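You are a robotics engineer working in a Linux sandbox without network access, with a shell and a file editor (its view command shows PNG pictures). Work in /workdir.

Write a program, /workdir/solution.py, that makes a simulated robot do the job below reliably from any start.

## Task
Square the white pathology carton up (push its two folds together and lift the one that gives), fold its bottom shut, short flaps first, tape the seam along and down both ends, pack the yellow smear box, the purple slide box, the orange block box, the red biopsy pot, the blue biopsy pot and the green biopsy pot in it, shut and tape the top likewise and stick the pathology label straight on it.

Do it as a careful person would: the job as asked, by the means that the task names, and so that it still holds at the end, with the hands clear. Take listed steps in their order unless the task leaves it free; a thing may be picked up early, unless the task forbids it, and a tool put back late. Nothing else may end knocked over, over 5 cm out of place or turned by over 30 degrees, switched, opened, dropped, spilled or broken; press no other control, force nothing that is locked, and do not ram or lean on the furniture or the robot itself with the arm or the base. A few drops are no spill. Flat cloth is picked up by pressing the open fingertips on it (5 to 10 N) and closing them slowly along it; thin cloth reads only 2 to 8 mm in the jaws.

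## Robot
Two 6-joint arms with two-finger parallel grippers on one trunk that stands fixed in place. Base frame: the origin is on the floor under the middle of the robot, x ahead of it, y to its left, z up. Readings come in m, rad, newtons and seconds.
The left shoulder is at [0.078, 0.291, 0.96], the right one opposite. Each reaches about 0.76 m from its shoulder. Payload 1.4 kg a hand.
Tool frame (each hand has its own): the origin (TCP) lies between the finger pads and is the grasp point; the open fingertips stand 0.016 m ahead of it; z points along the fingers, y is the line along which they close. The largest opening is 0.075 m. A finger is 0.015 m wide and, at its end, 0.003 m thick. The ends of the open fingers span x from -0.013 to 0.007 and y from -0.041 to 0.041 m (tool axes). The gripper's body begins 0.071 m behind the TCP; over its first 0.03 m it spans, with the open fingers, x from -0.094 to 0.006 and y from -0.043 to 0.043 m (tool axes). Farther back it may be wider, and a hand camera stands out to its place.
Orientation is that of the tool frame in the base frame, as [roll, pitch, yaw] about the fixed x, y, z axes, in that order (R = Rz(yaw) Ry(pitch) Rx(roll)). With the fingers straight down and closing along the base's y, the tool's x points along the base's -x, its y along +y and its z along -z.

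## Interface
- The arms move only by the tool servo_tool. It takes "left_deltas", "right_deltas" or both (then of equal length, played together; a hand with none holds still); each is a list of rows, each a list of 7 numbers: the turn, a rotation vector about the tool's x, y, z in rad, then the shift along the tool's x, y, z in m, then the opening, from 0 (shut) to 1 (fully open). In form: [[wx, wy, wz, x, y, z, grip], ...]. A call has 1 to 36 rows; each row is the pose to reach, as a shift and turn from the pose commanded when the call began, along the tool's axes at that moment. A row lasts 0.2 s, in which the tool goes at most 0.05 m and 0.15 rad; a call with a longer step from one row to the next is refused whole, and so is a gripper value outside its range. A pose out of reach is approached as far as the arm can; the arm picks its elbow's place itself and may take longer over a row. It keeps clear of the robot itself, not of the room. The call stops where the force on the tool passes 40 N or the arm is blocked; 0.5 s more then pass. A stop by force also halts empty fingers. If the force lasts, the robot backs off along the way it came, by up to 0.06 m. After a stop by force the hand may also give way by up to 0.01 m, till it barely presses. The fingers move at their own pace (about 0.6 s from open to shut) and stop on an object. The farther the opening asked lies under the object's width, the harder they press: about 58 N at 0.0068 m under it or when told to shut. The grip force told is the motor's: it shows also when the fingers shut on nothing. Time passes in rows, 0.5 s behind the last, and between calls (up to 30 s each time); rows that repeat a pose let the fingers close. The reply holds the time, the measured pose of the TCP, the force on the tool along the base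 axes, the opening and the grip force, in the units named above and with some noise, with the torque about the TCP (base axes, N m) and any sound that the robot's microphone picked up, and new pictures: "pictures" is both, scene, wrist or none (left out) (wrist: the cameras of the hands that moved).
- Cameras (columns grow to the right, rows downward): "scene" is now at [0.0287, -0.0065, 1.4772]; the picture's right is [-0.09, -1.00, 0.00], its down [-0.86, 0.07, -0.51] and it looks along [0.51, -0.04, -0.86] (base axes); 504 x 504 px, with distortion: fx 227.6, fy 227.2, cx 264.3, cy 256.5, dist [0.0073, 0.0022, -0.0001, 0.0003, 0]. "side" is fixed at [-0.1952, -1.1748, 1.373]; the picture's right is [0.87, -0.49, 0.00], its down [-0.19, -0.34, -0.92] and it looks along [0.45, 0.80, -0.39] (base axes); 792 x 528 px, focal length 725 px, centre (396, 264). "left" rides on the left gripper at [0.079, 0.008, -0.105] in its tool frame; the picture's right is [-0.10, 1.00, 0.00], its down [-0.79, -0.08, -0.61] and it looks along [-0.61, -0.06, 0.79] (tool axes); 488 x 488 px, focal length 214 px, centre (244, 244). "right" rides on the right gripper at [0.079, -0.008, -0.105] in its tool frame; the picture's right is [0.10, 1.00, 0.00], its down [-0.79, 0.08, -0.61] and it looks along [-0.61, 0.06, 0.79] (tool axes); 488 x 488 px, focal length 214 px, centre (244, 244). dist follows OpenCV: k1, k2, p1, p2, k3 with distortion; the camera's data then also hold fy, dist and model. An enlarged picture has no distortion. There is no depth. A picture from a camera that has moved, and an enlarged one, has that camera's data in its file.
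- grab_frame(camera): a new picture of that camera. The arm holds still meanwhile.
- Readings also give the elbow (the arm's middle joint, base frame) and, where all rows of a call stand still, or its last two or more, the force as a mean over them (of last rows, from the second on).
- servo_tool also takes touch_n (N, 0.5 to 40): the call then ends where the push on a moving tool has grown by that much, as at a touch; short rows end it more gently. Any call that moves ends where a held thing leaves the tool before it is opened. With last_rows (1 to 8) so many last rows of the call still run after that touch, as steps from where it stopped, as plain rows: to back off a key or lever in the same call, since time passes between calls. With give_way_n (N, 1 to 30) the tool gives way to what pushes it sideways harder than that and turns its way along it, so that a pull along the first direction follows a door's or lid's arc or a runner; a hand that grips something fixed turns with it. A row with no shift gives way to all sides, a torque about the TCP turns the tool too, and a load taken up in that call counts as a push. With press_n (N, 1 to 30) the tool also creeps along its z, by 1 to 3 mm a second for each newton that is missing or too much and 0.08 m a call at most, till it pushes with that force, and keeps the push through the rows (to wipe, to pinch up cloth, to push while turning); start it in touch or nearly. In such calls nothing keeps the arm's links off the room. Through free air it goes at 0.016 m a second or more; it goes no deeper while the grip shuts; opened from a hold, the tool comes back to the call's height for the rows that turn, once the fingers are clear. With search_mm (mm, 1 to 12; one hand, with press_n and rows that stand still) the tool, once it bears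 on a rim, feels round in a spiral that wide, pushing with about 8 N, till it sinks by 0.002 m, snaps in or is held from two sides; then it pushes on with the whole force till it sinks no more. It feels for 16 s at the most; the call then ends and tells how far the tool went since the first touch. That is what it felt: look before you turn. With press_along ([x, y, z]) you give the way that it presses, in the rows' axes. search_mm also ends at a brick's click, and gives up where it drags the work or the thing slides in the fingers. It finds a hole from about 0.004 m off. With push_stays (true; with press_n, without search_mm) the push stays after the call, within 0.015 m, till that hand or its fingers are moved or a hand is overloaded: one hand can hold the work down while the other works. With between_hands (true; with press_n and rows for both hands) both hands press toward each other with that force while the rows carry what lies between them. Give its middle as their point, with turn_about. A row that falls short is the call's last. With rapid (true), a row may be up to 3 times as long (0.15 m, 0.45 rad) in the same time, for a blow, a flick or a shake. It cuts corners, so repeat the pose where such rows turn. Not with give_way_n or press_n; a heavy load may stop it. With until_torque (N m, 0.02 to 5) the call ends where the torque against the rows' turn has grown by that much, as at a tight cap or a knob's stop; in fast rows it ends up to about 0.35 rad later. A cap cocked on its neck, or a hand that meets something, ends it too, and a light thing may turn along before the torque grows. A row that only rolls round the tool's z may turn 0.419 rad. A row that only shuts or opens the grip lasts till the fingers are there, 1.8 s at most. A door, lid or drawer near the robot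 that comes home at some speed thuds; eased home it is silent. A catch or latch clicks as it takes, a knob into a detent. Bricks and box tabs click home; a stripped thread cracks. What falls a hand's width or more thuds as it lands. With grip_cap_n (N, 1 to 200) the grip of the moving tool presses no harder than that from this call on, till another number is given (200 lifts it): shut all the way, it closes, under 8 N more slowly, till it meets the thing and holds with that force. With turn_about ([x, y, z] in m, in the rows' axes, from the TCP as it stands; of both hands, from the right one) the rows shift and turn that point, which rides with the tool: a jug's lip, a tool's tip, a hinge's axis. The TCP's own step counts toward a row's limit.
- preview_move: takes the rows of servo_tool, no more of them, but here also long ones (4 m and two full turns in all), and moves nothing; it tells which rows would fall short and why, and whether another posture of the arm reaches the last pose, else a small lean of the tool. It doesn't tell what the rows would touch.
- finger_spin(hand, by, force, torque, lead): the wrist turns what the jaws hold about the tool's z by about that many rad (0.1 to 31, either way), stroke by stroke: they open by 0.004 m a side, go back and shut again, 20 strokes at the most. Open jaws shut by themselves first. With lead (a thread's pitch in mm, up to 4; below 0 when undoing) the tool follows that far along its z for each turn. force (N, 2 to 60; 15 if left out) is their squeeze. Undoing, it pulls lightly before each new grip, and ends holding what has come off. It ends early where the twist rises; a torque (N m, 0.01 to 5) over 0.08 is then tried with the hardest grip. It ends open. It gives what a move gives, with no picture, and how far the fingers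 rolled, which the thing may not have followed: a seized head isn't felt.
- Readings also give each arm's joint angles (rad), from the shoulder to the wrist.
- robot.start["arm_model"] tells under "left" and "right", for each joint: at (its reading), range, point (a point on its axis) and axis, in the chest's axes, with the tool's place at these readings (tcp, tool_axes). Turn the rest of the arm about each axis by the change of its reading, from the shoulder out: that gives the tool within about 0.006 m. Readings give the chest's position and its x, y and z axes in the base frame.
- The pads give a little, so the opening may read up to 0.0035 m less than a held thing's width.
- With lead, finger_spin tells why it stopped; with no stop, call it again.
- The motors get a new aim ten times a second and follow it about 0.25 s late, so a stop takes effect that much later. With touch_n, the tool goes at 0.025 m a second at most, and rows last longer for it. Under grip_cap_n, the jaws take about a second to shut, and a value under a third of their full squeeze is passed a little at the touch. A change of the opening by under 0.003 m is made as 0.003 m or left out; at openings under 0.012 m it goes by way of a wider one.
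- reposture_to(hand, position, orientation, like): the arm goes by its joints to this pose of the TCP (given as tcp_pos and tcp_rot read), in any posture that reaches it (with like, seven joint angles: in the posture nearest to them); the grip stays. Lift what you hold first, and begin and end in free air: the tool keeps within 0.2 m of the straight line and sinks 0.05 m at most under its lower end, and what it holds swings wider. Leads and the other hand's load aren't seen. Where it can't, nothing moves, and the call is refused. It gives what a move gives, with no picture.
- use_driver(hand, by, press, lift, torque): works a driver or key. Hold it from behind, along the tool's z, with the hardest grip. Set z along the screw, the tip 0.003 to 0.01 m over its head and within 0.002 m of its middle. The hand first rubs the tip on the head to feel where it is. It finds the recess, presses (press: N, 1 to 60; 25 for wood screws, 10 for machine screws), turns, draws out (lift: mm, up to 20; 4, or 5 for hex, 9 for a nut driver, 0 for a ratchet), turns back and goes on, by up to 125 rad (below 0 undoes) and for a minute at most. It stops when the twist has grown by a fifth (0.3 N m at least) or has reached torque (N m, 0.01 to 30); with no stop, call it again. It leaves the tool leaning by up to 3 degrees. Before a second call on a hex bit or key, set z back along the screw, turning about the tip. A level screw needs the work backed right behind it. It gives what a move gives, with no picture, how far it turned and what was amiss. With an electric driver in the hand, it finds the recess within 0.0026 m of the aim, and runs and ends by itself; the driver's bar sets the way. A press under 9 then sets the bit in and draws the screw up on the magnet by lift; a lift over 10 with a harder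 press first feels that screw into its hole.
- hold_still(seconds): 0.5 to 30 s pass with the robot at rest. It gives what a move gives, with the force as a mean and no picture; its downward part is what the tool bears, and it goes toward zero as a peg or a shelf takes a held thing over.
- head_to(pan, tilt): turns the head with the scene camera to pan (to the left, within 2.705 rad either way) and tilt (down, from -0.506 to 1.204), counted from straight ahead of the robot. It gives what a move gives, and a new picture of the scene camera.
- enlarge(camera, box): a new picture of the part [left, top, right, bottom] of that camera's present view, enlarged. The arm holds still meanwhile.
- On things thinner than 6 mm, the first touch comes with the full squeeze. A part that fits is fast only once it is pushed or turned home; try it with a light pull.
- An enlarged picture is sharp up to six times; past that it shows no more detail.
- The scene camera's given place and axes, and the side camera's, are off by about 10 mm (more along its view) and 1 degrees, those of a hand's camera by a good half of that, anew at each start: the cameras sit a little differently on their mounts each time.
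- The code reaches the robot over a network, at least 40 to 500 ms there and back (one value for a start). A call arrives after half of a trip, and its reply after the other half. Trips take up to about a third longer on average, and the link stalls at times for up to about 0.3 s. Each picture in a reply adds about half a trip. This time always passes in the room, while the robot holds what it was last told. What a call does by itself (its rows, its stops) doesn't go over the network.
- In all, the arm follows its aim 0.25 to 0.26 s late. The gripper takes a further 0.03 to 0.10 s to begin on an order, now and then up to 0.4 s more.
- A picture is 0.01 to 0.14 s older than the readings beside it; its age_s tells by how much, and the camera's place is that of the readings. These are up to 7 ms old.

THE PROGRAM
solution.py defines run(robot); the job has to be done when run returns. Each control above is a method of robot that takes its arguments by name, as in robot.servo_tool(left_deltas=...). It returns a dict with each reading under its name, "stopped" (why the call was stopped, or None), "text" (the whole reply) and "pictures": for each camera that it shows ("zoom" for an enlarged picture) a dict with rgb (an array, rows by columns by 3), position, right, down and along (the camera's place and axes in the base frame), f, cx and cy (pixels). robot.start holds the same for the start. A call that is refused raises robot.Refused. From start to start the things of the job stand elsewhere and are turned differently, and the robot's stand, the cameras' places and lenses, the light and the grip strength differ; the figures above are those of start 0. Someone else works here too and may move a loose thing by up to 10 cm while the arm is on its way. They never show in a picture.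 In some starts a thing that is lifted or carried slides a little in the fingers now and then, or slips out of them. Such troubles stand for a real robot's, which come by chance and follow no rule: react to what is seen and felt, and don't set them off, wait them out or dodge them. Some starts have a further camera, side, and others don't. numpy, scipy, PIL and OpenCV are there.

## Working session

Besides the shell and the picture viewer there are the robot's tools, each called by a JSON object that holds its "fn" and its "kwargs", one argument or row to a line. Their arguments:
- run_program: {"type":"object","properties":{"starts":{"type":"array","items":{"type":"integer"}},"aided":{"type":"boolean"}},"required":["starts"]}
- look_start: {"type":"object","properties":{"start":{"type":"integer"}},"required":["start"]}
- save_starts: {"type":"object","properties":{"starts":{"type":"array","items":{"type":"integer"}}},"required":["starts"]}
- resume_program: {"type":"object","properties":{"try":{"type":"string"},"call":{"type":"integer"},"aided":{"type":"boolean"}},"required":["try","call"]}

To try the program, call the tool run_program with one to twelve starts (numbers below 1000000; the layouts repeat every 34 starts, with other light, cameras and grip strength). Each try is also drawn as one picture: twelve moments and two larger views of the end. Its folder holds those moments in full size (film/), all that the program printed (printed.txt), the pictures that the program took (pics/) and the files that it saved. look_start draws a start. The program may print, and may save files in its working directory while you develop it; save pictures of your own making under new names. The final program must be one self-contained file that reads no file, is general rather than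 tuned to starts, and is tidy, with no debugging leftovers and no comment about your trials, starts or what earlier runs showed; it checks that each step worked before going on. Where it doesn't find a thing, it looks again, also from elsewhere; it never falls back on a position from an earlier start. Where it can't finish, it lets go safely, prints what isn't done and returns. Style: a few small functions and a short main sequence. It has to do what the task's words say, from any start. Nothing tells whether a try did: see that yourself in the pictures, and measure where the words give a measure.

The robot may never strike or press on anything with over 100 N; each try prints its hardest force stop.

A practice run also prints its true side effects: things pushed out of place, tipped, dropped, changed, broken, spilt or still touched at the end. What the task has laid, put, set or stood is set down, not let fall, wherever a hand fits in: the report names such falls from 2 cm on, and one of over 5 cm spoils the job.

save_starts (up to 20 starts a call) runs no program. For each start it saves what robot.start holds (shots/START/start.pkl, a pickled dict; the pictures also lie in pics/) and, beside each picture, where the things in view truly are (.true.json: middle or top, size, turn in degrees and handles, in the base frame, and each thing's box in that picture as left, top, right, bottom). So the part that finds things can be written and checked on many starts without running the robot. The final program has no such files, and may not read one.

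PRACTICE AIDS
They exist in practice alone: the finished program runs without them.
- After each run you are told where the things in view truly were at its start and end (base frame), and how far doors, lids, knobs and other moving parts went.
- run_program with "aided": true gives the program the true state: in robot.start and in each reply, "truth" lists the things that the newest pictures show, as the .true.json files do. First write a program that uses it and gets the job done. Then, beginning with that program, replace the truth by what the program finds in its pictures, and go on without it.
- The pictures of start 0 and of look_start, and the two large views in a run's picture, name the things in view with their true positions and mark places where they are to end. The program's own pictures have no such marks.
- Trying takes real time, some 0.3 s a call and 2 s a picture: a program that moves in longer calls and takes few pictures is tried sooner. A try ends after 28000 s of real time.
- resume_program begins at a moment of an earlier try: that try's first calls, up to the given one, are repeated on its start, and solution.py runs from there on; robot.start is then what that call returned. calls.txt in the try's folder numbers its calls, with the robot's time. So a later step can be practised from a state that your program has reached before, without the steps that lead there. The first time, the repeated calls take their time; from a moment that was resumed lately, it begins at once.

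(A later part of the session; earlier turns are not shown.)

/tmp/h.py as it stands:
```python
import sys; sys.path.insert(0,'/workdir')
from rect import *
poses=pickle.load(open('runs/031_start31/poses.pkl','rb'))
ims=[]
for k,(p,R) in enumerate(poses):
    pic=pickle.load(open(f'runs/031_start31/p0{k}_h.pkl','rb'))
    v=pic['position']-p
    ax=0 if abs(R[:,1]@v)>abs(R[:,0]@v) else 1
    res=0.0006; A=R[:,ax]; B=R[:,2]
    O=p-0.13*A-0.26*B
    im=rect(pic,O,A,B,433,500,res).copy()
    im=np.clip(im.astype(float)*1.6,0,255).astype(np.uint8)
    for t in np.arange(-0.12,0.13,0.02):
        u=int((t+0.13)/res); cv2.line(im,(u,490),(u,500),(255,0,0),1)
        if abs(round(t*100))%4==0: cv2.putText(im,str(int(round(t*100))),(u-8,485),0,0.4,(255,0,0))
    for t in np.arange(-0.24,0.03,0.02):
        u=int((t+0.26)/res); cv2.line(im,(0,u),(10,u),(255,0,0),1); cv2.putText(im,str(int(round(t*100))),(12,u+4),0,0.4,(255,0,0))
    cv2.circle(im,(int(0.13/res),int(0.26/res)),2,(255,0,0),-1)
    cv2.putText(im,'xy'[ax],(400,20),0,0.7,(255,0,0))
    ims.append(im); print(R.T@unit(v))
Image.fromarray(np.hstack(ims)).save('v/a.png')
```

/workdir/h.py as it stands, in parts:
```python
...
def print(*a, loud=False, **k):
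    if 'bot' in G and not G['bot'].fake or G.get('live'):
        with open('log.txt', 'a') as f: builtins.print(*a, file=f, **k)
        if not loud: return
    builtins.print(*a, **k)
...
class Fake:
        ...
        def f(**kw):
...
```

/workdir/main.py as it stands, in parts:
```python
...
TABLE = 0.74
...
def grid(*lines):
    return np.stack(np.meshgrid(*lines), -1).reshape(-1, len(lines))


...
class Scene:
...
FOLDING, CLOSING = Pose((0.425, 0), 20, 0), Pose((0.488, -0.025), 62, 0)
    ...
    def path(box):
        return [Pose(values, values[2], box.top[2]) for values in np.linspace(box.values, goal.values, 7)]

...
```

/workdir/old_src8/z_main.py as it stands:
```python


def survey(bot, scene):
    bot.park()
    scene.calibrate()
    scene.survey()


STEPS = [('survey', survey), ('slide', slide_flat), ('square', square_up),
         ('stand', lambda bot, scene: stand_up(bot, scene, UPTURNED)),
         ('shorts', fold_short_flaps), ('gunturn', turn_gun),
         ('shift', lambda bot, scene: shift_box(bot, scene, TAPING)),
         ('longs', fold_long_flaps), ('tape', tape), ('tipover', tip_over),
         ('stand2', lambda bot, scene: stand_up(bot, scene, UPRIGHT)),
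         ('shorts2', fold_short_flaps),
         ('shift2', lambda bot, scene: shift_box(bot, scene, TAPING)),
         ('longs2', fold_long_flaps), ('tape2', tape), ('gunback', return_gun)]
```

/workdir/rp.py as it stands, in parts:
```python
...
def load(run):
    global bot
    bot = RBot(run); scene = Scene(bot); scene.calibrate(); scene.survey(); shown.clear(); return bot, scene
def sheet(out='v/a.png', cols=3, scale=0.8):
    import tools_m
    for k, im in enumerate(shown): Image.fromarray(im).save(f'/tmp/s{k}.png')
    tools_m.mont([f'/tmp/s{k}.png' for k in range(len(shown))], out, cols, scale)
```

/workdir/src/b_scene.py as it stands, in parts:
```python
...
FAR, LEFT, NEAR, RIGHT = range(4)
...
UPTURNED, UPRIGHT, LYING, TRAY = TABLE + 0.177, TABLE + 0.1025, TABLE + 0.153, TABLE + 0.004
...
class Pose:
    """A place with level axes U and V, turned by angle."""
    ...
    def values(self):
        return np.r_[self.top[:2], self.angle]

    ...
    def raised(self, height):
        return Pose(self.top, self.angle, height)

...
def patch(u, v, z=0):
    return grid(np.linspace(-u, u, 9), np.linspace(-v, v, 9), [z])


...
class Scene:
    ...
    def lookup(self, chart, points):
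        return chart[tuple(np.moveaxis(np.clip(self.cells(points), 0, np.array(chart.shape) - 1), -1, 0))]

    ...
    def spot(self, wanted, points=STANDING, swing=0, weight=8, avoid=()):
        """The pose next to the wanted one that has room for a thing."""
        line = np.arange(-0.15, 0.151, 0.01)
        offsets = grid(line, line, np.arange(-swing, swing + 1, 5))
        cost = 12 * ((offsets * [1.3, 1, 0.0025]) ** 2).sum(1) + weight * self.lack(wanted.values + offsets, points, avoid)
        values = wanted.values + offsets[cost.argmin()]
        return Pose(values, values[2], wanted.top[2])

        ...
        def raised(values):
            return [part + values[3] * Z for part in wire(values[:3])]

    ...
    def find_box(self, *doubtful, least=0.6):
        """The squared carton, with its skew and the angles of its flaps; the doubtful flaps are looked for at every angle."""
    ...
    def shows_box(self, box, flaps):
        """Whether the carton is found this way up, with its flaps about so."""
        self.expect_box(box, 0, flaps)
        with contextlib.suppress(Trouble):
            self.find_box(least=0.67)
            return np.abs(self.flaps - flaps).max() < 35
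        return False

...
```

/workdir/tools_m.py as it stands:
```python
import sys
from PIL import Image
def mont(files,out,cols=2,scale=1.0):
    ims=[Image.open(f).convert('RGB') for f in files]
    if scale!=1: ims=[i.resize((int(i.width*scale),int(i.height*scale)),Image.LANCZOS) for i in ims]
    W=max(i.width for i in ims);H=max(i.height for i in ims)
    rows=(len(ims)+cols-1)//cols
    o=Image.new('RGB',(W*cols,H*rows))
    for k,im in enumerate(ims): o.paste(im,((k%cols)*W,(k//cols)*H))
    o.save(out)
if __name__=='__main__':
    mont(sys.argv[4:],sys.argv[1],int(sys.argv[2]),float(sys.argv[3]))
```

View /workdir/runs/124_start1015/film.png

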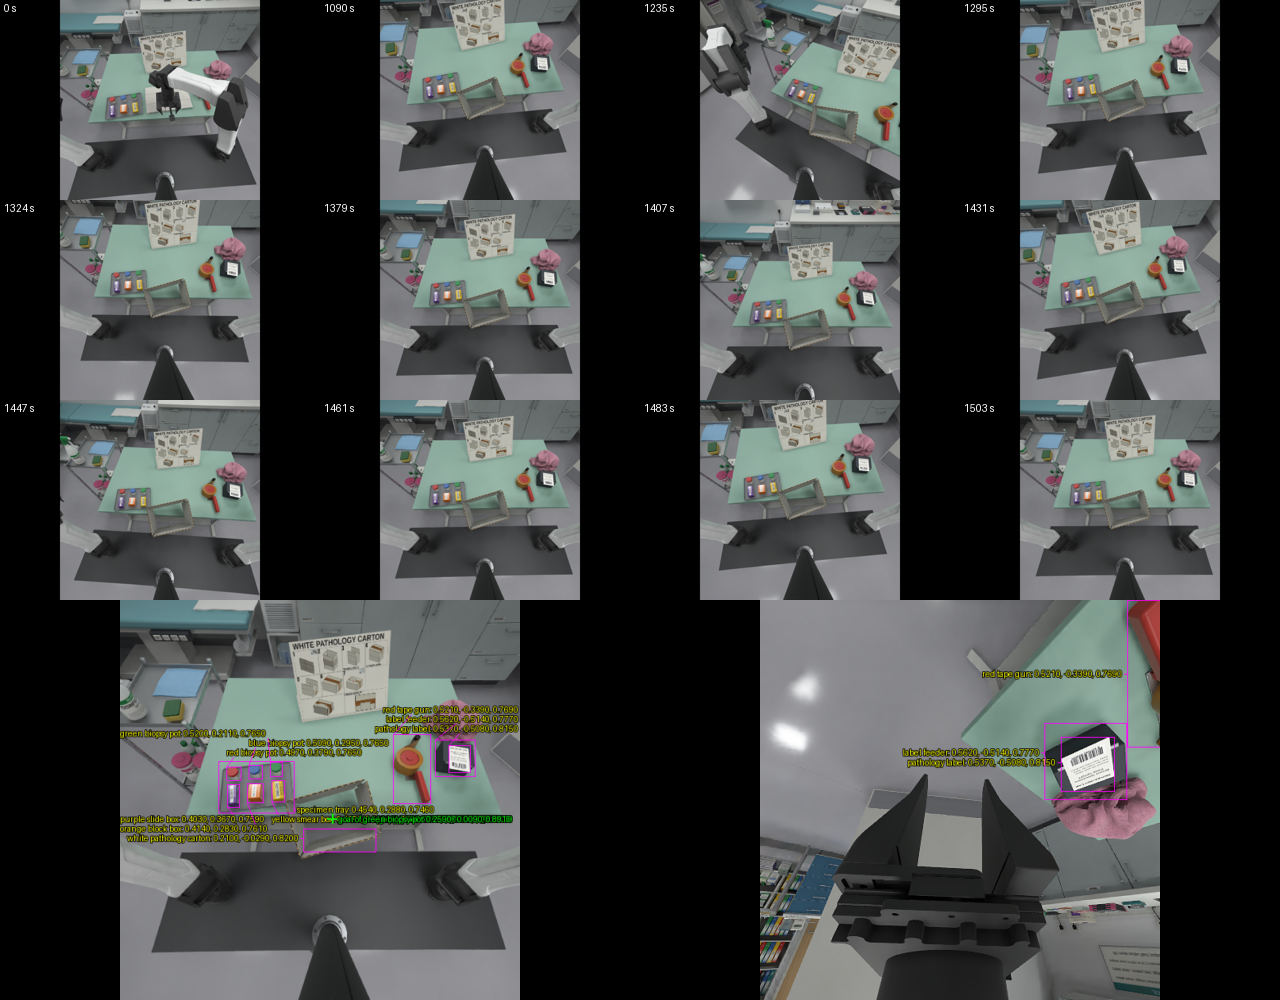

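```bash
cd /workdir && cat rp.py; grep -v -E "head_to|enlarge" runs/124_start1015/calls.txt | awk 'NR>150' | cut -c1-150 | tail -90 | head -70; ls runs/124_start1015/film; ls runs/124_start1015/pics | wc -l
```

```text
"""replay vision on the pictures of a plain run"""
import sys, json, glob, os
from PIL import Image
import h
from h import *
class RBot(Bot):
    fake = False
    def __init__(s, run):
        Bot.__init__(s, Fake(pickle.load(open('/workdir/shots/0/start.pkl', 'rb'))))
        s.run = run; s.k = 0; s.stage = ''; s.pn = 0
        s.files = sorted(glob.glob(run + '/pics/*.png'), key=lambda f: int(os.path.basename(f).split('_')[0]))
        for hh, side in ENDS:
            out = yawed(55 * side); a = s.arm[hh]; a.q = a.wanted = a.posture(np.array([0.25, 0.57 * side, 1.0]), lean(out[:, 0], out[:, 1], 15))
    def park(s, *a): pass
    def pic(s, kind):
        for f in s.files:
            n, c = os.path.basename(f)[:-4].split('_')
            if int(n) > s.k and c == kind:
                s.k = int(n); d = {k: np.array(v) if isinstance(v, list) else v for k, v in json.load(open(f[:-4] + '.json')).items()}; d['rgb'] = np.array(Image.open(f).convert('RGB')); return d
    def call(s, name, **kw):
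        kind = {'head_to': 'scene', 'enlarge': 'zoom'}.get(name) or kw['camera']
        return {'pictures': {kind: s.pic(kind)}}
shown = []
def dev(tag, *x):
    if tag == 'fit':
        name, view, wire, values, seen, found = x
        builtins.print('fit', bot.k, name, f'{found.sum() / (seen.sum() + 1e-9):.2f}/{seen.sum():.0f}', ii(values * np.r_[1000, 1000, np.ones(len(values) - 2)])); shown.append(draw(view, wire(values)))
m.dev = dev
def load(run):
    global bot
    bot = RBot(run); scene = Scene(bot); scene.calibrate(); scene.survey(); shown.clear(); return bot, scene
def sheet(out='v/a.png', cols=3, scale=0.8):
    import tools_m
    for k, im in enumerate(shown): Image.fromarray(im).save(f'/tmp/s{k}.png')
    tools_m.mont([f'/tmp/s{k}.png' for k in range(len(shown))], out, cols, scale)
595 955.2 s servo_tool
596 956.4 s servo_tool
597 957.5 s servo_tool
598 958.6 s servo_tool
599 960.1 s servo_tool
600 961.7 s servo_tool
645 1044.6 s servo_tool
646 1045.5 s servo_tool
647 1046.7 s servo_tool
648 1047.8 s servo_tool
649 1049.1 s servo_tool
650 1050.5 s servo_tool
651 1051.4 s servo_tool
652 1052.5 s servo_tool
653 1053.8 s servo_tool
654 1054.9 s servo_tool
655 1056.4 s servo_tool
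656 1058.0 s servo_tool
679 1096.2 s servo_tool
680 1097.2 s servo_tool
681 1098.3 s servo_tool
682 1099.5 s servo_tool
683 1100.6 s servo_tool
684 1102.0 s servo_tool
685 1102.9 s servo_tool
686 1104.0 s servo_tool
687 1105.2 s servo_tool
688 1106.3 s servo_tool
689 1107.8 s servo_tool
690 1109.4 s servo_tool
735 1192.1 s servo_tool
736 1193.0 s servo_tool
737 1194.1 s servo_tool
738 1195.3 s servo_tool
739 1196.4 s servo_tool
740 1197.7 s servo_tool
741 1198.7 s servo_tool
742 1199.8 s servo_tool
743 1201.0 s servo_tool
744 1202.1 s servo_tool
745 1203.6 s servo_tool
746 1205.2 s servo_tool
769 1245.1 s servo_tool
770 1246.1 s servo_tool
771 1247.2 s servo_tool
772 1248.4 s servo_tool
773 1249.5 s servo_tool
774 1250.8 s servo_tool
775 1251.8 s servo_tool
776 1252.9 s servo_tool
777 1254.0 s servo_tool
778 1255.1 s servo_tool
779 1256.7 s servo_tool
780 1258.2 s servo_tool
825 1340.6 s servo_tool
826 1341.5 s servo_tool
827 1342.6 s servo_tool
828 1343.8 s servo_tool
829 1344.9 s servo_tool
830 1346.2 s servo_tool
831 1347.2 s servo_tool
832 1348.3 s servo_tool
833 1349.4 s servo_tool
834 1350.6 s servo_tool
835 1352.1 s servo_tool
836 1353.7 s servo_tool
859 1392.7 s servo_tool
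860 1393.7 s servo_tool
861 1394.8 s servo_tool
862 1395.9 s servo_tool
00_0s.png
01_1090s.png
02_1235s.png
03_1295s.png
04_1324s.png
05_1379s.png
06_1407s.png
07_1431s.png
08_1447s.png
09_1461s.png
10_1483s.png
11_1503s.png
1220
```

```bash
cd /workdir && sed -n 294,362p src/b_scene.py
```

```text
            raise Trouble(f'the {h} arm cannot be calibrated')
        arm.correct(values[:6], values[6:9])
        self.mounts[h] = np.r_[shift, values[9:]]
        white = np.median([view.sample(view.rgb, view.project(flat.spread(patch(0.06, 0.1)))) for view, _ in shots], (0, 1))
        self.gains[h] = self.gains[h] * white.mean() / white

    def patches(self, mask, size):
        """The middles of the patches on the table that fill a square of this size best."""
        fill = cv2.blur((mask & self.table).astype(np.float32), (round(size / self.CELL) | 1,) * 2)
        fill = cv2.GaussianBlur(fill, (0, 0), 1.5)
        for _ in range(3):
            middle = self.GRID.reshape(-1, 3)[fill.argmax()]
            if fill.max() > 0.15:
                yield middle[:2]
            fill[np.linalg.norm(self.GRID - middle, axis=-1) < size + 0.03] = 0

    def close_up(self, view, wire, pose):
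        """A thing's pose as an arm has it, from a picture of its own camera; None if it is not there."""
        def raised(values):
            return [part + values[3] * Z for part in wire(values[:3])]

        fits = [fit(raised, view.search(raised, np.r_[pose.values, up], 0.016, 3), [0.008, 0.008, 3, 0.008], [view], (9, 6, 4, 3)) for up in (-0.008, 0, 0.008)]
        values, seen, found = max(fits, key=lambda result: 2 * result[2].sum() - result[1].sum())
        dev('fit', 'close', view, raised, values, seen, found)
        if found.sum() > 0.72 * (seen.sum() + 4) and abs(values[3]) < 0.022:
            return Pose(values, values[2], pose.top[2] + values[3])

    def locate(self, name, wire, size, last, hints, least, check=lambda view, values, share: (share, values), spread=()):
        """Fit a wire model where the thing was last, then there again with the hands aside, then at the hints from wide pictures.
        check may amend a fit and the share of its edges that were found; a fit far from the guess needs a greater share."""
        def guesses():
            if last is not None:
                yield [last]
                self.bot.park()
                yield [last]
            for pan in (0, -0.5, 0.5):
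                view = self.look([0.45, 0, TABLE], 1.6, pan)
                yield [view.search(wire, *hint) for hint in hints(view)]

        def fits(guess):
            view = self.look(wire(guess)[0].mean((0, 1)), size)
            for span, swing, doubt in ((0.028, 9, 0), (0.09, 24, 0.12)):
                values, seen, found = fit(wire, view.search(wire, guess, span, swing), [0.01, 0.01, 4, *spread], [view], (7, 4, 3))
                dev("fit", name, view, wire, values, seen, found)
                share, values = check(view, values, found.sum() / (seen.sum() + 4))
                yield share - doubt, values
                if share > 0.78:
                    break

        for group in guesses():
            share, values = max((result for guess in group for result in fits(guess)), key=lambda result: result[0], default=(0, None))
            if share > least:
                return values
        raise Unseen(f'the {name} is not seen')

    def find_flat(self):
        def hints(view):
            plan = self.plan(view, TABLE)
            return [(np.r_[p, 0, 0], 0.06, 90) for p in self.patches(pale(plan) & (plan.max(-1) > 140) & self.near, 0.25)]

        def check(view, values, share):
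            if self.box is None:
                ways = [values, values + [0, 0, 180, 0]]
                values = min(ways, key=lambda way: view.sample(view.tone, view.project(flat_wire(way)[0][::3].reshape(2, 4, 3).mean(1))).sum())
            elif share < 0.9 and self.pried:
                fits = [fit(flat_wire, view.search(flat_wire, np.r_[self.box.values, gape], 0.1, 24), [0.01, 0.01, 4, 0.2 + min(gape, 4)], [view], (7, 4, 3))
                        for gape in (0, 5, 10, 16, 24, 33, 44, 56, 70)]
                values, seen, found = max(fits, key=lambda result: 2 * result[2].sum() - result[1].sum())
                dev("fit", "gape", view, flat_wire, values, seen, found)
```

```bash
cd /workdir && cat > t37.py <<'E'
from rp import *
import rp
for run in sys.argv[1:]:
    bot, scene = load('runs/124_start' + run)
    box = scene.spot(FOLDING.raised(UPTURNED), swing=15)
    xs = np.arange(0.15, 0.5, 0.004); edge = xs[(scene.lookup(scene.inside, np.column_stack([xs, 0 * xs])) > 0).argmax()]
    builtins.print(run, 'spot', box.values.round(3), 'edge', edge.round(3), 'flat goal', scene.spot(Pose((0.42, 0), 5, TABLE), np.vstack([patch(0.1, 0.16), grid([-0.03, 0.015], [0.198, -0.208], [0])]), 30, 16).values.round(3))
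E
OMP_NUM_THREADS=1 python t37.py 1015 1020 1018 1013 1014 1019 2>&1 | grep -v ^fit; grep -c . runs/124_start1015/calls.txt; awk '{print $4}' runs/124_start1015/calls.txt | uniq -c | awk '{n+=$1; if ($2=="servo_tool" && $1>6) print n-$1+1"-"n, $2}' | head -20 | tr '\n' ' '
```

```text
1015 spot [0.445 0.    5.   ] edge 0.318 flat goal [ 0.45 -0.08  0.  ]
1020 spot [0.445 0.    5.   ] edge 0.318 flat goal [ 0.46 -0.07  0.  ]
1018 spot [ 0.425  0.    20.   ] edge 0.222 flat goal [  0.4    0.04 -15.  ]
1013 spot [ 0.425  0.    20.   ] edge 0.27 flat goal [ 0.42 -0.02 -5.  ]
1014 spot [ 0.425  0.    20.   ] edge 0.27 flat goal [ 0.42 -0.01  0.  ]
1019 spot [ 0.445  0.01  20.   ] edge 0.318 flat goal [ 0.46  0.01 -5.  ]
926
151-158 servo_tool 165-172 servo_tool 181-218 servo_tool 227-240 servo_tool 285-296 servo_tool 319-330 servo_tool 375-386 servo_tool 409-420 servo_tool 465-476 servo_tool 499-510 servo_tool 555-566 servo_tool 589-600 servo_tool 645-656 servo_tool 679-690 servo_tool 735-746 servo_tool 769-780 servo_tool 825-836 servo_tool 859-870 servo_tool 915-926 servo_tool 
```

View /workdir/runs/124_start1018/film.png

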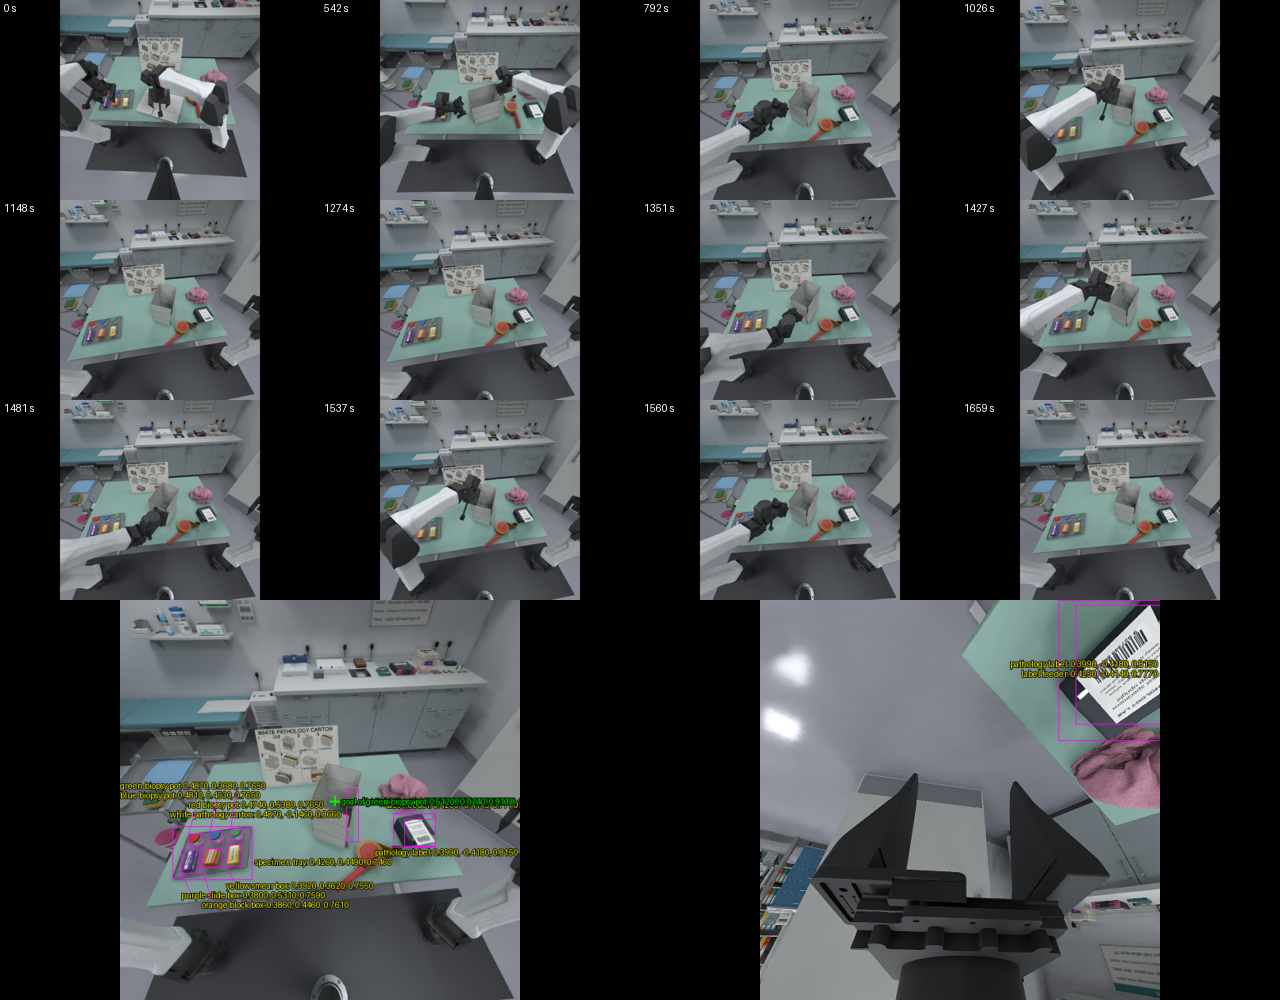

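```bash
cd /workdir && cat h.py | cut -c1-330; cat src/z_main.py
```

```text
"""dev harness"""
import os, sys, pickle, json, time, traceback
from PIL import Image
import main as m
from main import *
np.set_printoptions(precision=3, suppress=True, linewidth=200)
def ii(v): return '[' + ' '.join(str(int(round(x))) for x in np.ravel(v)) + ']'
def short(n): return n.replace('white pathology carton', 'C')
def conf(): return json.load(open('/workdir/conf.json'))
G = {}
import builtins
def print(*a, loud=False, **k):
    if 'bot' in G and not G['bot'].fake or G.get('live'):
        with open('log.txt', 'a') as f: builtins.print(*a, file=f, **k)
        if not loud: return
    builtins.print(*a, **k)
def talks(stage): t = conf()['talk']; return stage in t or 'all' in t
def line(up=2):
    f = sys._getframe(up)
    while f.f_code.co_name in ('call', 'go', 'both', 'track', 'move', 'travel', 'approach', 'park', 'play', '<listcomp>', 'settle'): f = f.f_back
    return f'{f.f_code.co_name[:8]}:{f.f_lineno}'
class DevBot(Bot):
    def __init__(self, robot):
        self.n = 0; self.T = {'pathology label': {}, 'C left wall': {}}; self.fresh = []; self.stage = ''; self.worst = {}; self.pn = 0
        Bot.__init__(self, robot); self.upd(robot.start); self.side = robot.start['pictures'].get('side')
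    @property
    def fake(self): return isinstance(self.robot, Fake)
    def upd(self, r):
        if r.get('pictures') and r.get('truth') is not None:
            self.fresh = [short(t['name']) for t in r['truth']]
            for t in r['truth']: self.T[short(t['name'])] = t
    def call(self, name, **kw):
        if not hasattr(self, 'real'): self.real = {h: a.reading for h, a in self.arm.items()}; self.J = []
        before = {h: a.q for h, a in self.arm.items()}; reply = Bot.call(self, name, **kw); self.n += 1; self.upd(reply)
        if name == 'servo_tool' and not self.fake:
            for h, a in self.arm.items():
                rows = []
                if h + '_deltas' in kw:
                    p, R = self.real[h]; q = a.q
                    for d in kw[h + '_deltas'][::-1]: q = a.told.near(p + R @ d[3:6], R @ turn(d[:3]), q, 6)[0]; rows.insert(0, q)
                    d = kw[h + '_deltas'][-1]; self.real[h] = p + R @ d[3:6], R @ turn(d[:3])
                if reply['stopped']: self.real[h] = a.reading
                if rows: self.J.append(dict(n=self.n, h=h, stage=self.stage, line=line(), rows=np.array(rows), q=a.q, q0=before[h], wanted=a.wanted, bend=a.bend, way=a.way, push=a.push, weight=a.weight, centre=a.centre, w=np.r_[reply[h + '_force'], reply[h + '_ft_torque']], t=reply['time'], stop=reply['stopped']))
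        odd = [l for l in reply.get('text', '').split('\n') if l and not l.startswith(('time', 'left_', 'right_', 'chest', 'head', 'left joints', 'right joints', 'heard', 'stops so far'))]
        if odd and name not in ('enlarge', 'grab_frame', 'head_to'): print('   NOTE', self.n, self.stage, str(odd)[:200], loud=True)
        if name == 'servo_tool' and not self.fake:
            with open('trace.txt', 'a') as f:
                builtins.print(self.n, self.stage, line(), *[h[0] + ii(a.at * 1000) + 'e' + ii((a.at - a.goal) * 1000) + 'F' + ii(a.push) + f'w{a.width * 1000:.0f} q' + ii(a.q * 100) + ii((a.q - a.wanted) * 100) for h, a in self.arm.items() if h + '_deltas' in kw], self.sounds(), file=f)
        if self.heard('thud') or self.heard('crack'): print('   SOUND', self.n, self.stage, self.sounds(), loud=True)
        return reply
    def move(self, paths, **kw):
        ok = Bot.move(self, paths, **kw)
        if self.fake:
            for h in paths:
                but = [k for k in self.things if k in ('carton', 'table', *G.get('skip', ()))] + (list(GUN) if line().startswith(('take_gun', 'lay_gun')) else list(ITEMS) if line().startswith(('take_ite', 'grip_ite', 'swivel_i', 'close_on', 'lift_ite')) else ['feeder'] if line().startswith('take_lab') else [])
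                g = float(self.clearance(h, self.arm[h].wanted, but=but)); s = self.arm[h].chain.slack(self.arm[h].wanted)
                if os.environ.get('GAPS'): print(line(), h[0], round(g, 3), round(s, 2), end=' | ')
                for key, val in ((h[0] + 'gap', g), (h[0] + 'slack', s)):
                    if val < self.worst.get(key, (9,))[0]: self.worst[key] = (round(float(val), 3), line())
        return ok
    def route(self, h, goal, grip, but):
        if os.environ.get('NOROUTE'): return goal[None]
        a = self.arm[h]; w = Bot.route(self, h, goal, grip, but); extra = np.linalg.norm(np.diff(np.vstack([a.wanted, w]), axis=0), axis=1).sum() - np.linalg.norm(goal - a.wanted)
        if extra > max(0.8, self.worst.get('detour', (0,))[0]): self.worst['detour'] = (round(float(extra), 1), line())
        return w
    def sounds(self): return ' '.join(l[7:] for l in self.last['text'].split('\n') if l.startswith('heard'))
    def angles(self):
        T = self.T; return ' '.join(f"{''.join(w[0] for w in k.split()[1:])}={T[k]['now']:.0f}" for k in sorted(self.fresh) if 'now' in T[k] and k.startswith('C '))
    def save(self, name, rgb, **data):
        Image.fromarray(rgb).save(f'p{self.pn:03d}_{name}.png')
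        if data: pickle.dump(dict(data, truth={k: self.T[k] for k in self.fresh}, q={h: (a.q, a.width) for h, a in self.arm.items()}, stage=self.stage), open(f'p{self.pn:03d}_{name}.pkl', 'wb'))
        self.pn += 1
def peek(name, P, size=0.5, cam='side'):
    bot, scene = G['bot'], G['scene']; P = np.array(P, float)
    if cam in HANDS: pic = bot.call('grab_frame', camera=cam)['pictures'][cam]
    elif cam == 'side' and bot.side:
        v = View(bot.side, np.zeros(6)); u, w = v.project(P); H, W = v.rgb.shape[:2]; h = min(size / 2 / v.pixel_size(P), W / 2 - 1); hv = h * H / W
        u = np.clip(u, h, W - h); w = np.clip(w, hv, H - hv); pic = bot.call('enlarge', camera=cam, box=[int(u - h), int(w - hv), int(u + h), int(w + hv)])['pictures']['zoom']
    else: pic = scene.look(P, size).picture
    bot.save(name, pic['rgb'], pic=pic, mount=scene.mounts, gains=scene.gains, box=scene.box)
def draw(view, out, col=(255, 0, 255)):
    img = np.ascontiguousarray(view.rgb.clip(0, 255).astype(np.uint8)); i, s, n = view.marks(*out)
    for u, v in view.project(between(out[0], i, s)): cv2.circle(img, (int(u + .5), int(v + .5)), 1, col, -1)
    return img
def dev(tag, *x):
    bot, scene = G['bot'], G['scene']; talk = talks(bot.stage)
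    if tag == 'miss':
        if x[1] / 0.03 * 57.3 > max(3, bot.worst.get('dev', (0,))[0]): bot.worst['dev'] = (round(x[1] / 0.03 * 57.3), x[0][0] + line(3))
        return
    if tag == 'more':
        if os.environ.get('MORE') or not bot.fake and talk: print('   grasp', x[0][:3], round(x[1][0], 3), 'tilt', round(np.degrees(np.arcsin(x[1][2][2, 1]))), 'pitch', round(np.degrees(np.arccos(-x[1][2][2, 2]))), end='')
        if abs(x[1][2][2, 1]) > 0.15: bot.worst['more tilt' + x[0][:3]] = (round(x[1][0], 3), '')
        more = round(np.degrees(np.arccos(-x[1][2][2, 2])) * np.sign(-x[1][2][2, 0]) - BERTHS[x[0]][2])
        if abs(more) > 10: bot.worst['more ' + x[0][:3]] = (more, '')
        return
    if tag == 'rest' and (talk or bot.fake): bot.worst['rest'] = (ii(x[0] * [100, 100, 1]), round(float(x[1]), 3))
    if tag == 'say' and str(x[0]) == 'bend' and (x[1] > 48 or x[2] != 10 or x[3] > 0.001) and bot.fake: bot.worst['bend'] = (x[1], str(x[2:]))
    if tag == 'say' and str(x[0]) == 'steep' and x[1] < 55 and bot.fake: bot.worst['bend'] = (x[1], 'steep')
    if tag == 'way' and bot.fake:
        if x[0] < 7 or x[2][2] != 48 or x[2][0] != x[2][1]: bot.worst[f'more way{len(bot.worst)}'] = (x[0], x[1][0] + ii(x[2]))
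        return
    if tag == 'retry':
        tb = [t for t in traceback.extract_tb(x[0].__traceback__) if t.name not in ('staged', '<lambda>', 'go', 'both', 'move', 'travel', 'reach', 'route', '<listcomp>', 'persist', 'play')]
        if bot.fake: raise x[0]
        print('   RETRY', bot.n, bot.stage, ' '.join(f'{t.name[:8]}:{t.lineno}' for t in tb), str(x[0])[:60], loud=True); return
    if tag == 'stand':
        if bot.fake and (x[1][2] or x[1][3] or x[2] < 0.004 or x[1][1] != 55): bot.worst['more stand'] = (x[0][0] + ii(x[1]), round(x[2], 3))
        if not bot.fake: print('   stand', *x)
        return
    if bot.fake: return
    if tag == 'astray': a = bot.arm[x[0]]; bot.real[x[0]] = a.sent; print('   ASTRAY', bot.n, bot.stage, x[0], round(a.error() * 1000), a.weight); return
    if tag == 'tape': bot.save('tape', x[0].rgb.clip(0, 255).astype(np.uint8), pic=x[0].picture, mount=scene.mounts, gains=scene.gains, box=scene.box); print('  ', bot.pn - 1, 'tape', np.round(x[1], 2)); return
    if tag == 'inside':
        img = np.ascontiguousarray(x[0].rgb.clip(0, 255).astype(np.uint8))
        for u, v in x[0].project(x[1][x[0].shows(x[1])])[::41]: cv2.circle(img, (int(u), int(v)), 0, (255, 0, 255), -1)
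        bot.save('inside', img, pic=x[0].picture); print('  ', bot.pn - 1, 'inside', x[2], end=''); tag = 'items'
    if tag == 'way': print('   way', *x); return
    if tag == 'lie':
        views, cloud, size, results = x; results = sorted(results, key=lambda r: -r[0])
        best = results[0] if results else (0, cloud.mean(0), np.eye(3)); wire = [best[1] + part @ best[2].T for part in item_model(size)]
        def crop(v):
            u, w = np.clip(v.project(best[1]).astype(int), 70, 418); return cv2.resize(draw(v, wire)[w - 70:w + 70, u - 70:u + 70], (250, 250))
        bot.save('lie', np.hstack([crop(v) for v in views]), views=[dict(vars(v), tone=None, picture=None, rgb=v.rgb.astype(np.float16)) for v in views], size=size, cloud=cloud, carton=bot.things['carton'])
        near = min((k for k in ITEMS if k in bot.T), key=lambda k: np.linalg.norm(bot.T[k]['centre'] - best[1])); t = bot.T[near]
        print('\n   lie', bot.pn - 1, len(cloud), [round(r[0]) for r in results[:4]], ii(best[1] * 1000), 'tilt', round(np.degrees(np.arccos(best[2][2, 2]))), 'true', near[:3], ii((t['centre'] - best[1]) * 1000), t.get('tilt')); return
    if tag == 'gape':
        print(f"   a{x[0]:.0f} F{x[1]:.0f} slip{x[2] * 1000:.0f} z{x[3][2] * 1000:.0f}", end=''); return
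    if tag == 'fit':
        name, view, wire, values, seen, found = x; share = found.sum() / (seen.sum() + 1e-9)
        if name != 'carton': bot.save('fit_' + name.split()[0], draw(view, wire(values)), pic=view.picture, blind=view.blind, mount=scene.mounts, gains=scene.gains, values=values, box=scene.box, flaps=getattr(scene, 'flaps', None))
        if name != 'carton' and (talk and name not in ('carton2', 'taped carton') or share < 0.7): print('   fit', bot.pn - 1, name[:8], f'{share:.2f}/{seen.sum():.0f}', ii(values * (np.r_[1000, 1000, np.ones(len(values) - 2)] if name not in ('held', 'close') else 1000 if name == 'held' else [1000, 1000, 1, 1000])), bot.angles()
        return
    if tag == 'hand':
        h, shots, shift, values, share = x; print(f'[{h[0]} {share:.2f}', ii(shift * 1000), ii(np.degrees(values[:6]) * 10), ii(values[6:9] * 1000), end='] ')
        if talk: bot.save('hand', np.vstack([np.hstack([draw(v, flat_wire(np.r_[scene.box.values, 0]))[:330] for v, q in shots[k:k + 4]]) for k in (0, 4, 8)]))
        return
    if not talk or tag == 'rest': return
    if tag == 'roll': print(ii(x[0] @ scene.box.axes * 1000) + bot.sounds()[:4], end=''); return
    if tag == 'say': print('  ', *[v if isinstance(v, str) else np.round(v, 3) for v in x]); return
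    snd = bot.sounds(); offs = [h[0] + ii((a.at - a.goal) * 1000) for h, a in bot.arm.items() if a.push.any() or a.weight or a.error() > 0.004]
    if tag == 'items':
        print('  ', *[k.split()[0] + ii((np.array(bot.T[k]['centre']) - scene.box.top) @ scene.box.axes * 1000 + [0, 0, 96]) + f"t{bot.T[k].get('tilt', 0):.0f}" for k in ITEMS if k in bot.fresh and k not in bot.things]); return
    if tag == 'roller':
        a = bot.arm['right']; peek(tag, a.at + 0.08 * Z, 0.42, 'scene'); g = bot.T.get('red tape gun')
        if 'red tape gun' in bot.fresh:
            H, C = np.array(g['handles'][0]), np.array(g['centre']); mid, lie = G['hold']; R = a.rot @ lie; H0 = a.pos + a.rot @ mid; dH, dC = H - H0, C - H0 - R @ [0.0937, 0.016, 0]
            print('   true-model H, C, roller', *[ii(d @ scene.box.axes * 1000) for d in (dH, dC, dH + (dC - dH) * 2.5)])
        return
    if tag == 'peek': peek(*x); print('  ', bot.pn - 1, x[0], *offs[:1], end=''); return
    else: peek(tag, scene.box.top, 0.55)
    t = bot.T.get('C', {}); print('  ', bot.pn - 1, tag, *[np.round(v, 3) for v in x], snd, bot.angles(), *((t['centre'], t['yaw'], t['tilt']) if 'C' in bot.fresh else ()), *offs)
m.dev = dev
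class DevScene(Scene):
    def sight_gun(self, *a): G['hold'] = Scene.sight_gun(self, *a); return G['hold']
    def view(self, picture, *a):
        v = Scene.view(self, picture, *a); v.picture = picture; return v
class FakeScene(Scene):
    def calibrate(self): pass
    def calibrate_hand(self, h):
        for p, R in self.lookouts(h, self.box.top, 14): self.bot.travel(h, p, R, 1)
        self.bot.park()
    def survey(self):
        D = pickle.load(open(f'/workdir/fake/{self.layout}.pkl', 'rb')); self.free, self.inside = D['free'], D['inside'] - float(os.environ.get('EDGE', 0))
        self.expect_box(D['box']); self.home = self.expect_gun(D['gun']); self.expect_label(D['label'])
        self.stands = [self.expect_item(k, p) for k, p in D['items'].items()]
    def find_flat(self): return self.box
    def find_box(self, *a, **k): return self.box
    def close_up(self, view, wire, pose): return pose
    def find_gun(self, hand=None): return self.gun
    def sight_gun(self, place, axes): lie = axes.T @ turn([0, 0.06, 0]); return -place * lie[:, 0], lie
    def find_label(self): return self.label
    def sight_label(self, *a): return np.full((2, 3), 1e-6)
    def find_stuck_label(self): return self.box.moved(-0.034, 0, 0.0025, 90)
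    def find_item(self, name, hand=None): return self.items[name]
    def shows_tape(self): return True
    def hand_view(self, h):
        class V:
            rgb = None
            def shows(s, p): return np.ones(len(p), bool)
            def project(s, p): return p
            def sample(s, *a): return cv2.cvtColor(np.float32([[[c[0], 1, 1] for c in ITEMS.values()] * 190]), cv2.COLOR_HSV2RGB)[0] * 255
        return V()
class Fake:
    class Refused(Exception): pass
    def __init__(self, start): self.start = start; self.bot = None
    def __getattr__(self, name):
        def f(**kw):
            r = dict(self.bot.last, stopped=None, truth=None, text='', pictures={})
            if name == 'servo_tool':
                for h in HANDS:
                    st = np.diff(np.vstack([np.zeros(7), kw.get(h + '_deltas', [[0] * 7])]), axis=0)
                    if np.linalg.norm(st[:, 3:6], axis=1).max() > 0.15 or np.linalg.norm(st[:, :3], axis=1).max() > 0.45: print('STEP too long', h, self.bot.stage)
            for h, a in self.bot.arm.items():
                p, R = a.told.pose(a.wanted); r[h + '_tcp_pos'] = p; r[h + '_tcp_rot'] = Rotation.from_matrix(R).as_euler('xyz'); r[h + '_joint angles'] = np.insert(a.wanted, 2, 0); r[h + '_gripper_width'] = 0.075 * a.grip
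            return r
        return f
def staged(robot, layout=None, quiet=False):
    C = conf(); steps = list(m.STEPS); names = [n for n, f in steps]; fake = isinstance(robot, Fake); log = []
    if C.get('only'): steps = [(n, getattr(m, n, None) or dict(steps)[n]) for n in C['only']]
    if C['from'] and not quiet:
        run, stage = C['from'].split(); bot, scene = pickle.load(open(f'/workdir/{run}/ck_{stage}.pkl', 'rb')); bot.robot = robot; bot.pn = 0
        if not C.get('only'): steps = steps[names.index(stage) + 1:]
        if fake: scene.__class__ = FakeScene
    else:
        bot = DevBot(robot); scene = (FakeScene if fake else DevScene)(bot); scene.layout = layout
    if fake: robot.bot = bot
    else: G['live'] = True
    G.update(bot=bot, scene=scene)
    if fake: m.Arm.holds = lambda *a: True; bot.dry = True
    for name, f in steps:
        bot.stage = name; bot.worst = {}; t = time.time()
        try: f(bot, scene)
        except MISHAPS as e:
            tb = [x for x in traceback.extract_tb(e.__traceback__) if x.name not in ('staged', '<lambda>', 'go', 'both', 'move', 'travel', 'reach', 'route', '<listcomp>')]
            msg = f"FAIL {name} {' '.join(f'{x.name[:8]}:{x.lineno}' for x in tb)} {e}"
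            if quiet: return log + [msg]
            print(msg, 'call', bot.n, loud=True)
            if not fake: pickle.dump(bot.J, open('joints.pkl', 'wb'))
            break
        if not fake: pickle.dump(bot.J, open('joints.pkl', 'wb')); bot.robot = None; pickle.dump((bot, scene), open(f'ck_{name}.pkl', 'wb')); bot.robot = robot
        if quiet: log += [f'{name} {k}={v[0]}@{v[1]}' for k, v in bot.worst.items() if k in ('bend', 'dev') or k.startswith('more') or k == 'detour' and v[0] > 2.5 or k == 'rest' and v[1] < 0.015 or k[1:] == 'gap' and v[0] < float(os.environ.get('G', -0.003)) or k[1:] == 'slack' and v[0] < float(os.environ.get('S', 0.01))]
        elif fake: print('==', name, *[f'{k}={v[0]}@{v[1]}' for k, v in bot.worst.items()], f'{time.time() - t:.1f}s')
        else: print(f'\n== {name} {bot.n}')
        if name == C['until']: break
    return log
def dry(n, quiet=True):
    import h
    return h.staged(h.Fake(pickle.load(open(f'/workdir/shots/{n}/start.pkl', 'rb'))), n, quiet)
if __name__ == '__main__':
    if sys.argv[1:] == ['all']:
        with multiprocessing.Pool(os.cpu_count()) as pool:
            for n, log in enumerate(pool.map(dry, range(34))):
                if log: print(n, *[l.replace("'", '') for l in log], sep=' | ')
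    else: dry(int(sys.argv[1]) if len(sys.argv) > 1 else 31, False)


NAMES = 'survey calL calR square stand shorts gunturn longs tape tipover stand2 yellow purple orange red swap shift blue green shorts2 longs2 tape2 turn gunback stick rub'.split()
STEPS = [(name, lambda bot, scene, step=step: persist(bot, scene, *step)) for name, step in zip(NAMES, sum(JOB.values(), []))]


def labeltest(bot, scene):
    for k in range(3):
        bot.tries = k
        take_label(bot, scene)
        bot.park()
        if not scene.shows_label():
            dev('retry', Trouble(f'label taken at try {k}'))
            return
    dev('retry', Trouble('label never taken'))


def droptest(bot, scene):
    """dev only: let things fall askew on purpose, to practise setting them right"""
    chance = np.random.default_rng(int(scene.box.top[0] * 1e5))
    arm = bot.arm['left']
    for name in chance.permutation(list(ITEMS))[:4]:
        name = str(name)
        try:
            take_item(bot, scene, name)
            other = min((k for k in ITEMS if k != name), key=lambda k: np.linalg.norm(scene.items[k].top - arm.at))
            with contextlib.suppress(NoWay):
                if 'pot' in name:
                    bot.go('left', arm.goal + 0.01 * Z, turn(np.radians(chance.uniform(55, 65)) * arm.R[:, 1]) @ arm.R)
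                else:
                    bot.go('left', arm.goal + chance.uniform(0.5, 0.7) * (scene.items[other].top - scene.items[name].top) * [1, 1, 0], yawed(chance.uniform(-60, 60)) @ arm.R)
            arm.drop()
            bot.release('left', 1)
            bot.go('left', arm.goal + 0.03 * Z)
            dev('say', '\nDROPPED ' + name)
            persist(bot, scene, lambda bot, scene: recover_item(bot, scene, name))
            dev('retry', Trouble(f'{name} level, tilt {bot.T[name].get("tilt")}'))
        except Trouble as trouble:
            dev('retry', trouble)
            withdraw(bot)
```

```bash
cd /workdir && ls runs/124_start1018/pics | grep zoom.png | tr -d '_zomp.ng' | tr '\n' ' ' | cut -c1-600; cat > t38.py <<'E'
from rp import *
import rp
bot, scene = load('runs/124_start1018')
builtins.print(scene.mounts['scene'], scene.gains['scene'])
zs = [int(os.path.basename(f).split('_')[0]) for f in bot.files if f.endswith('zoom.png')]
zs = [z for z in zs if z > 190][:12]
import tools_m
tools_m.mont([f'runs/124_start1018/pics/{z:03d}_zoom.png' for z in zs], 'v/a.png', 4, 0.45); builtins.print(zs)
E
OMP_NUM_THREADS=1 python t38.py
```

```text
005 007 009 011 013 015 017 019 021 023 025 027 029 031 033 035 037 039 041 043 045 047 049 051 053 055 1018 1021 1037 109 162 164 166 170 218 220 225 243 245 247 253 261 267 279 284 298 312 314 320 331 336 349 354 367 381 383 387 397 399 404 416 421 433 435 454 457 461 473 475 478 500 503 518 532 534 537 546 548 551 573 576 589 603 605 608 618 620 623 646 649 664 678 680 683 693 695 698 721 724 738 752 754 757 767 769 772 795 798 812 826 828 831 843 845 848 872 875 889 903 905 908 918 920 923 944 947 961 975 977 980 992 994 997 
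fit 15 flat carton 0.93/134 [391 56 -16 0]
fit 17 flat carton 0.53/130 [443 267 -14 0]
fit 17 flat carton 0.61/122 [426 196 -14 0]
fit 19 flat carton 0.52/126 [411 -424 90 0]
fit 19 flat carton 0.45/130 [411 -379 90 0]
fit 23 tape gun 0.97/150 [330 -264 4]
fit 27 label 0.98/126 [400 -419 8]
fit 31 yellow smear box 0.93/101 [391 361 7]
fit 35 purple slide box 0.98/103 [379 530 8]
fit 37 purple slide box 0.59/108 [379 536 -5]
fit 37 purple slide box 0.96/103 [379 530 8]
fit 41 orange block box 0.96/104 [385 446 1]
fit 45 red biopsy pot 0.90/60 [474 537 -9]
fit 49 blue biopsy pot 0.90/67 [480 453 -9]
fit 53 green biopsy pot 0.89/73 [486 368 -9]
fit 55 green biopsy pot 0.35/54 [597 624 -9]
fit 55 green biopsy pot 0.90/70 [474 538 -24]
[ 0.003 -0.003 -0.005  0.003 -0.006 -0.003] [0.992 1.04  1.043]
[218, 220, 225, 243, 245, 247, 253, 261, 267, 279, 284, 298]
```

View /workdir/v/a.png

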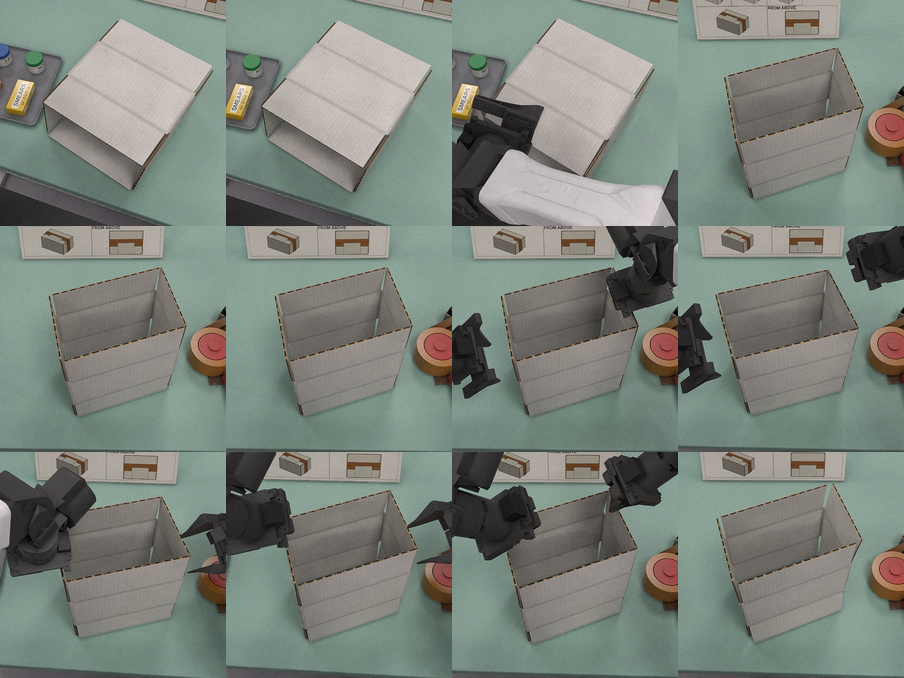

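```bash
cd /workdir && cat > t38.py <<'E'
from rp import *
import rp, io, contextlib
with contextlib.redirect_stdout(io.StringIO()): bot, scene = load('runs/124_start1018')
bot.k = 241
box = scene.spot(FOLDING.raised(UPTURNED), swing=15)
builtins.print(scene.shows_box(box, np.zeros(4)))
scene.find_box(FAR, NEAR); scene.find_box()
sheet(cols=3, scale=0.7)
E
OMP_NUM_THREADS=1 python t38.py
```

```text
fit 243 carton 0.91/438 [408 4 19 -4 3 2 2 -2]
fit 243 carton2 0.92/438 [408 4 19 -4 3 2 2 -2]
True
fit 245 carton 0.93/434 [408 4 19 -4 3 2 2 -2]
fit 245 carton2 0.92/434 [408 4 19 -4 3 2 2 -2]
fit 247 carton 0.94/435 [408 4 19 -4 3 2 2 -2]
fit 247 carton2 0.94/434 [408 4 19 -4 3 2 2 -2]
```

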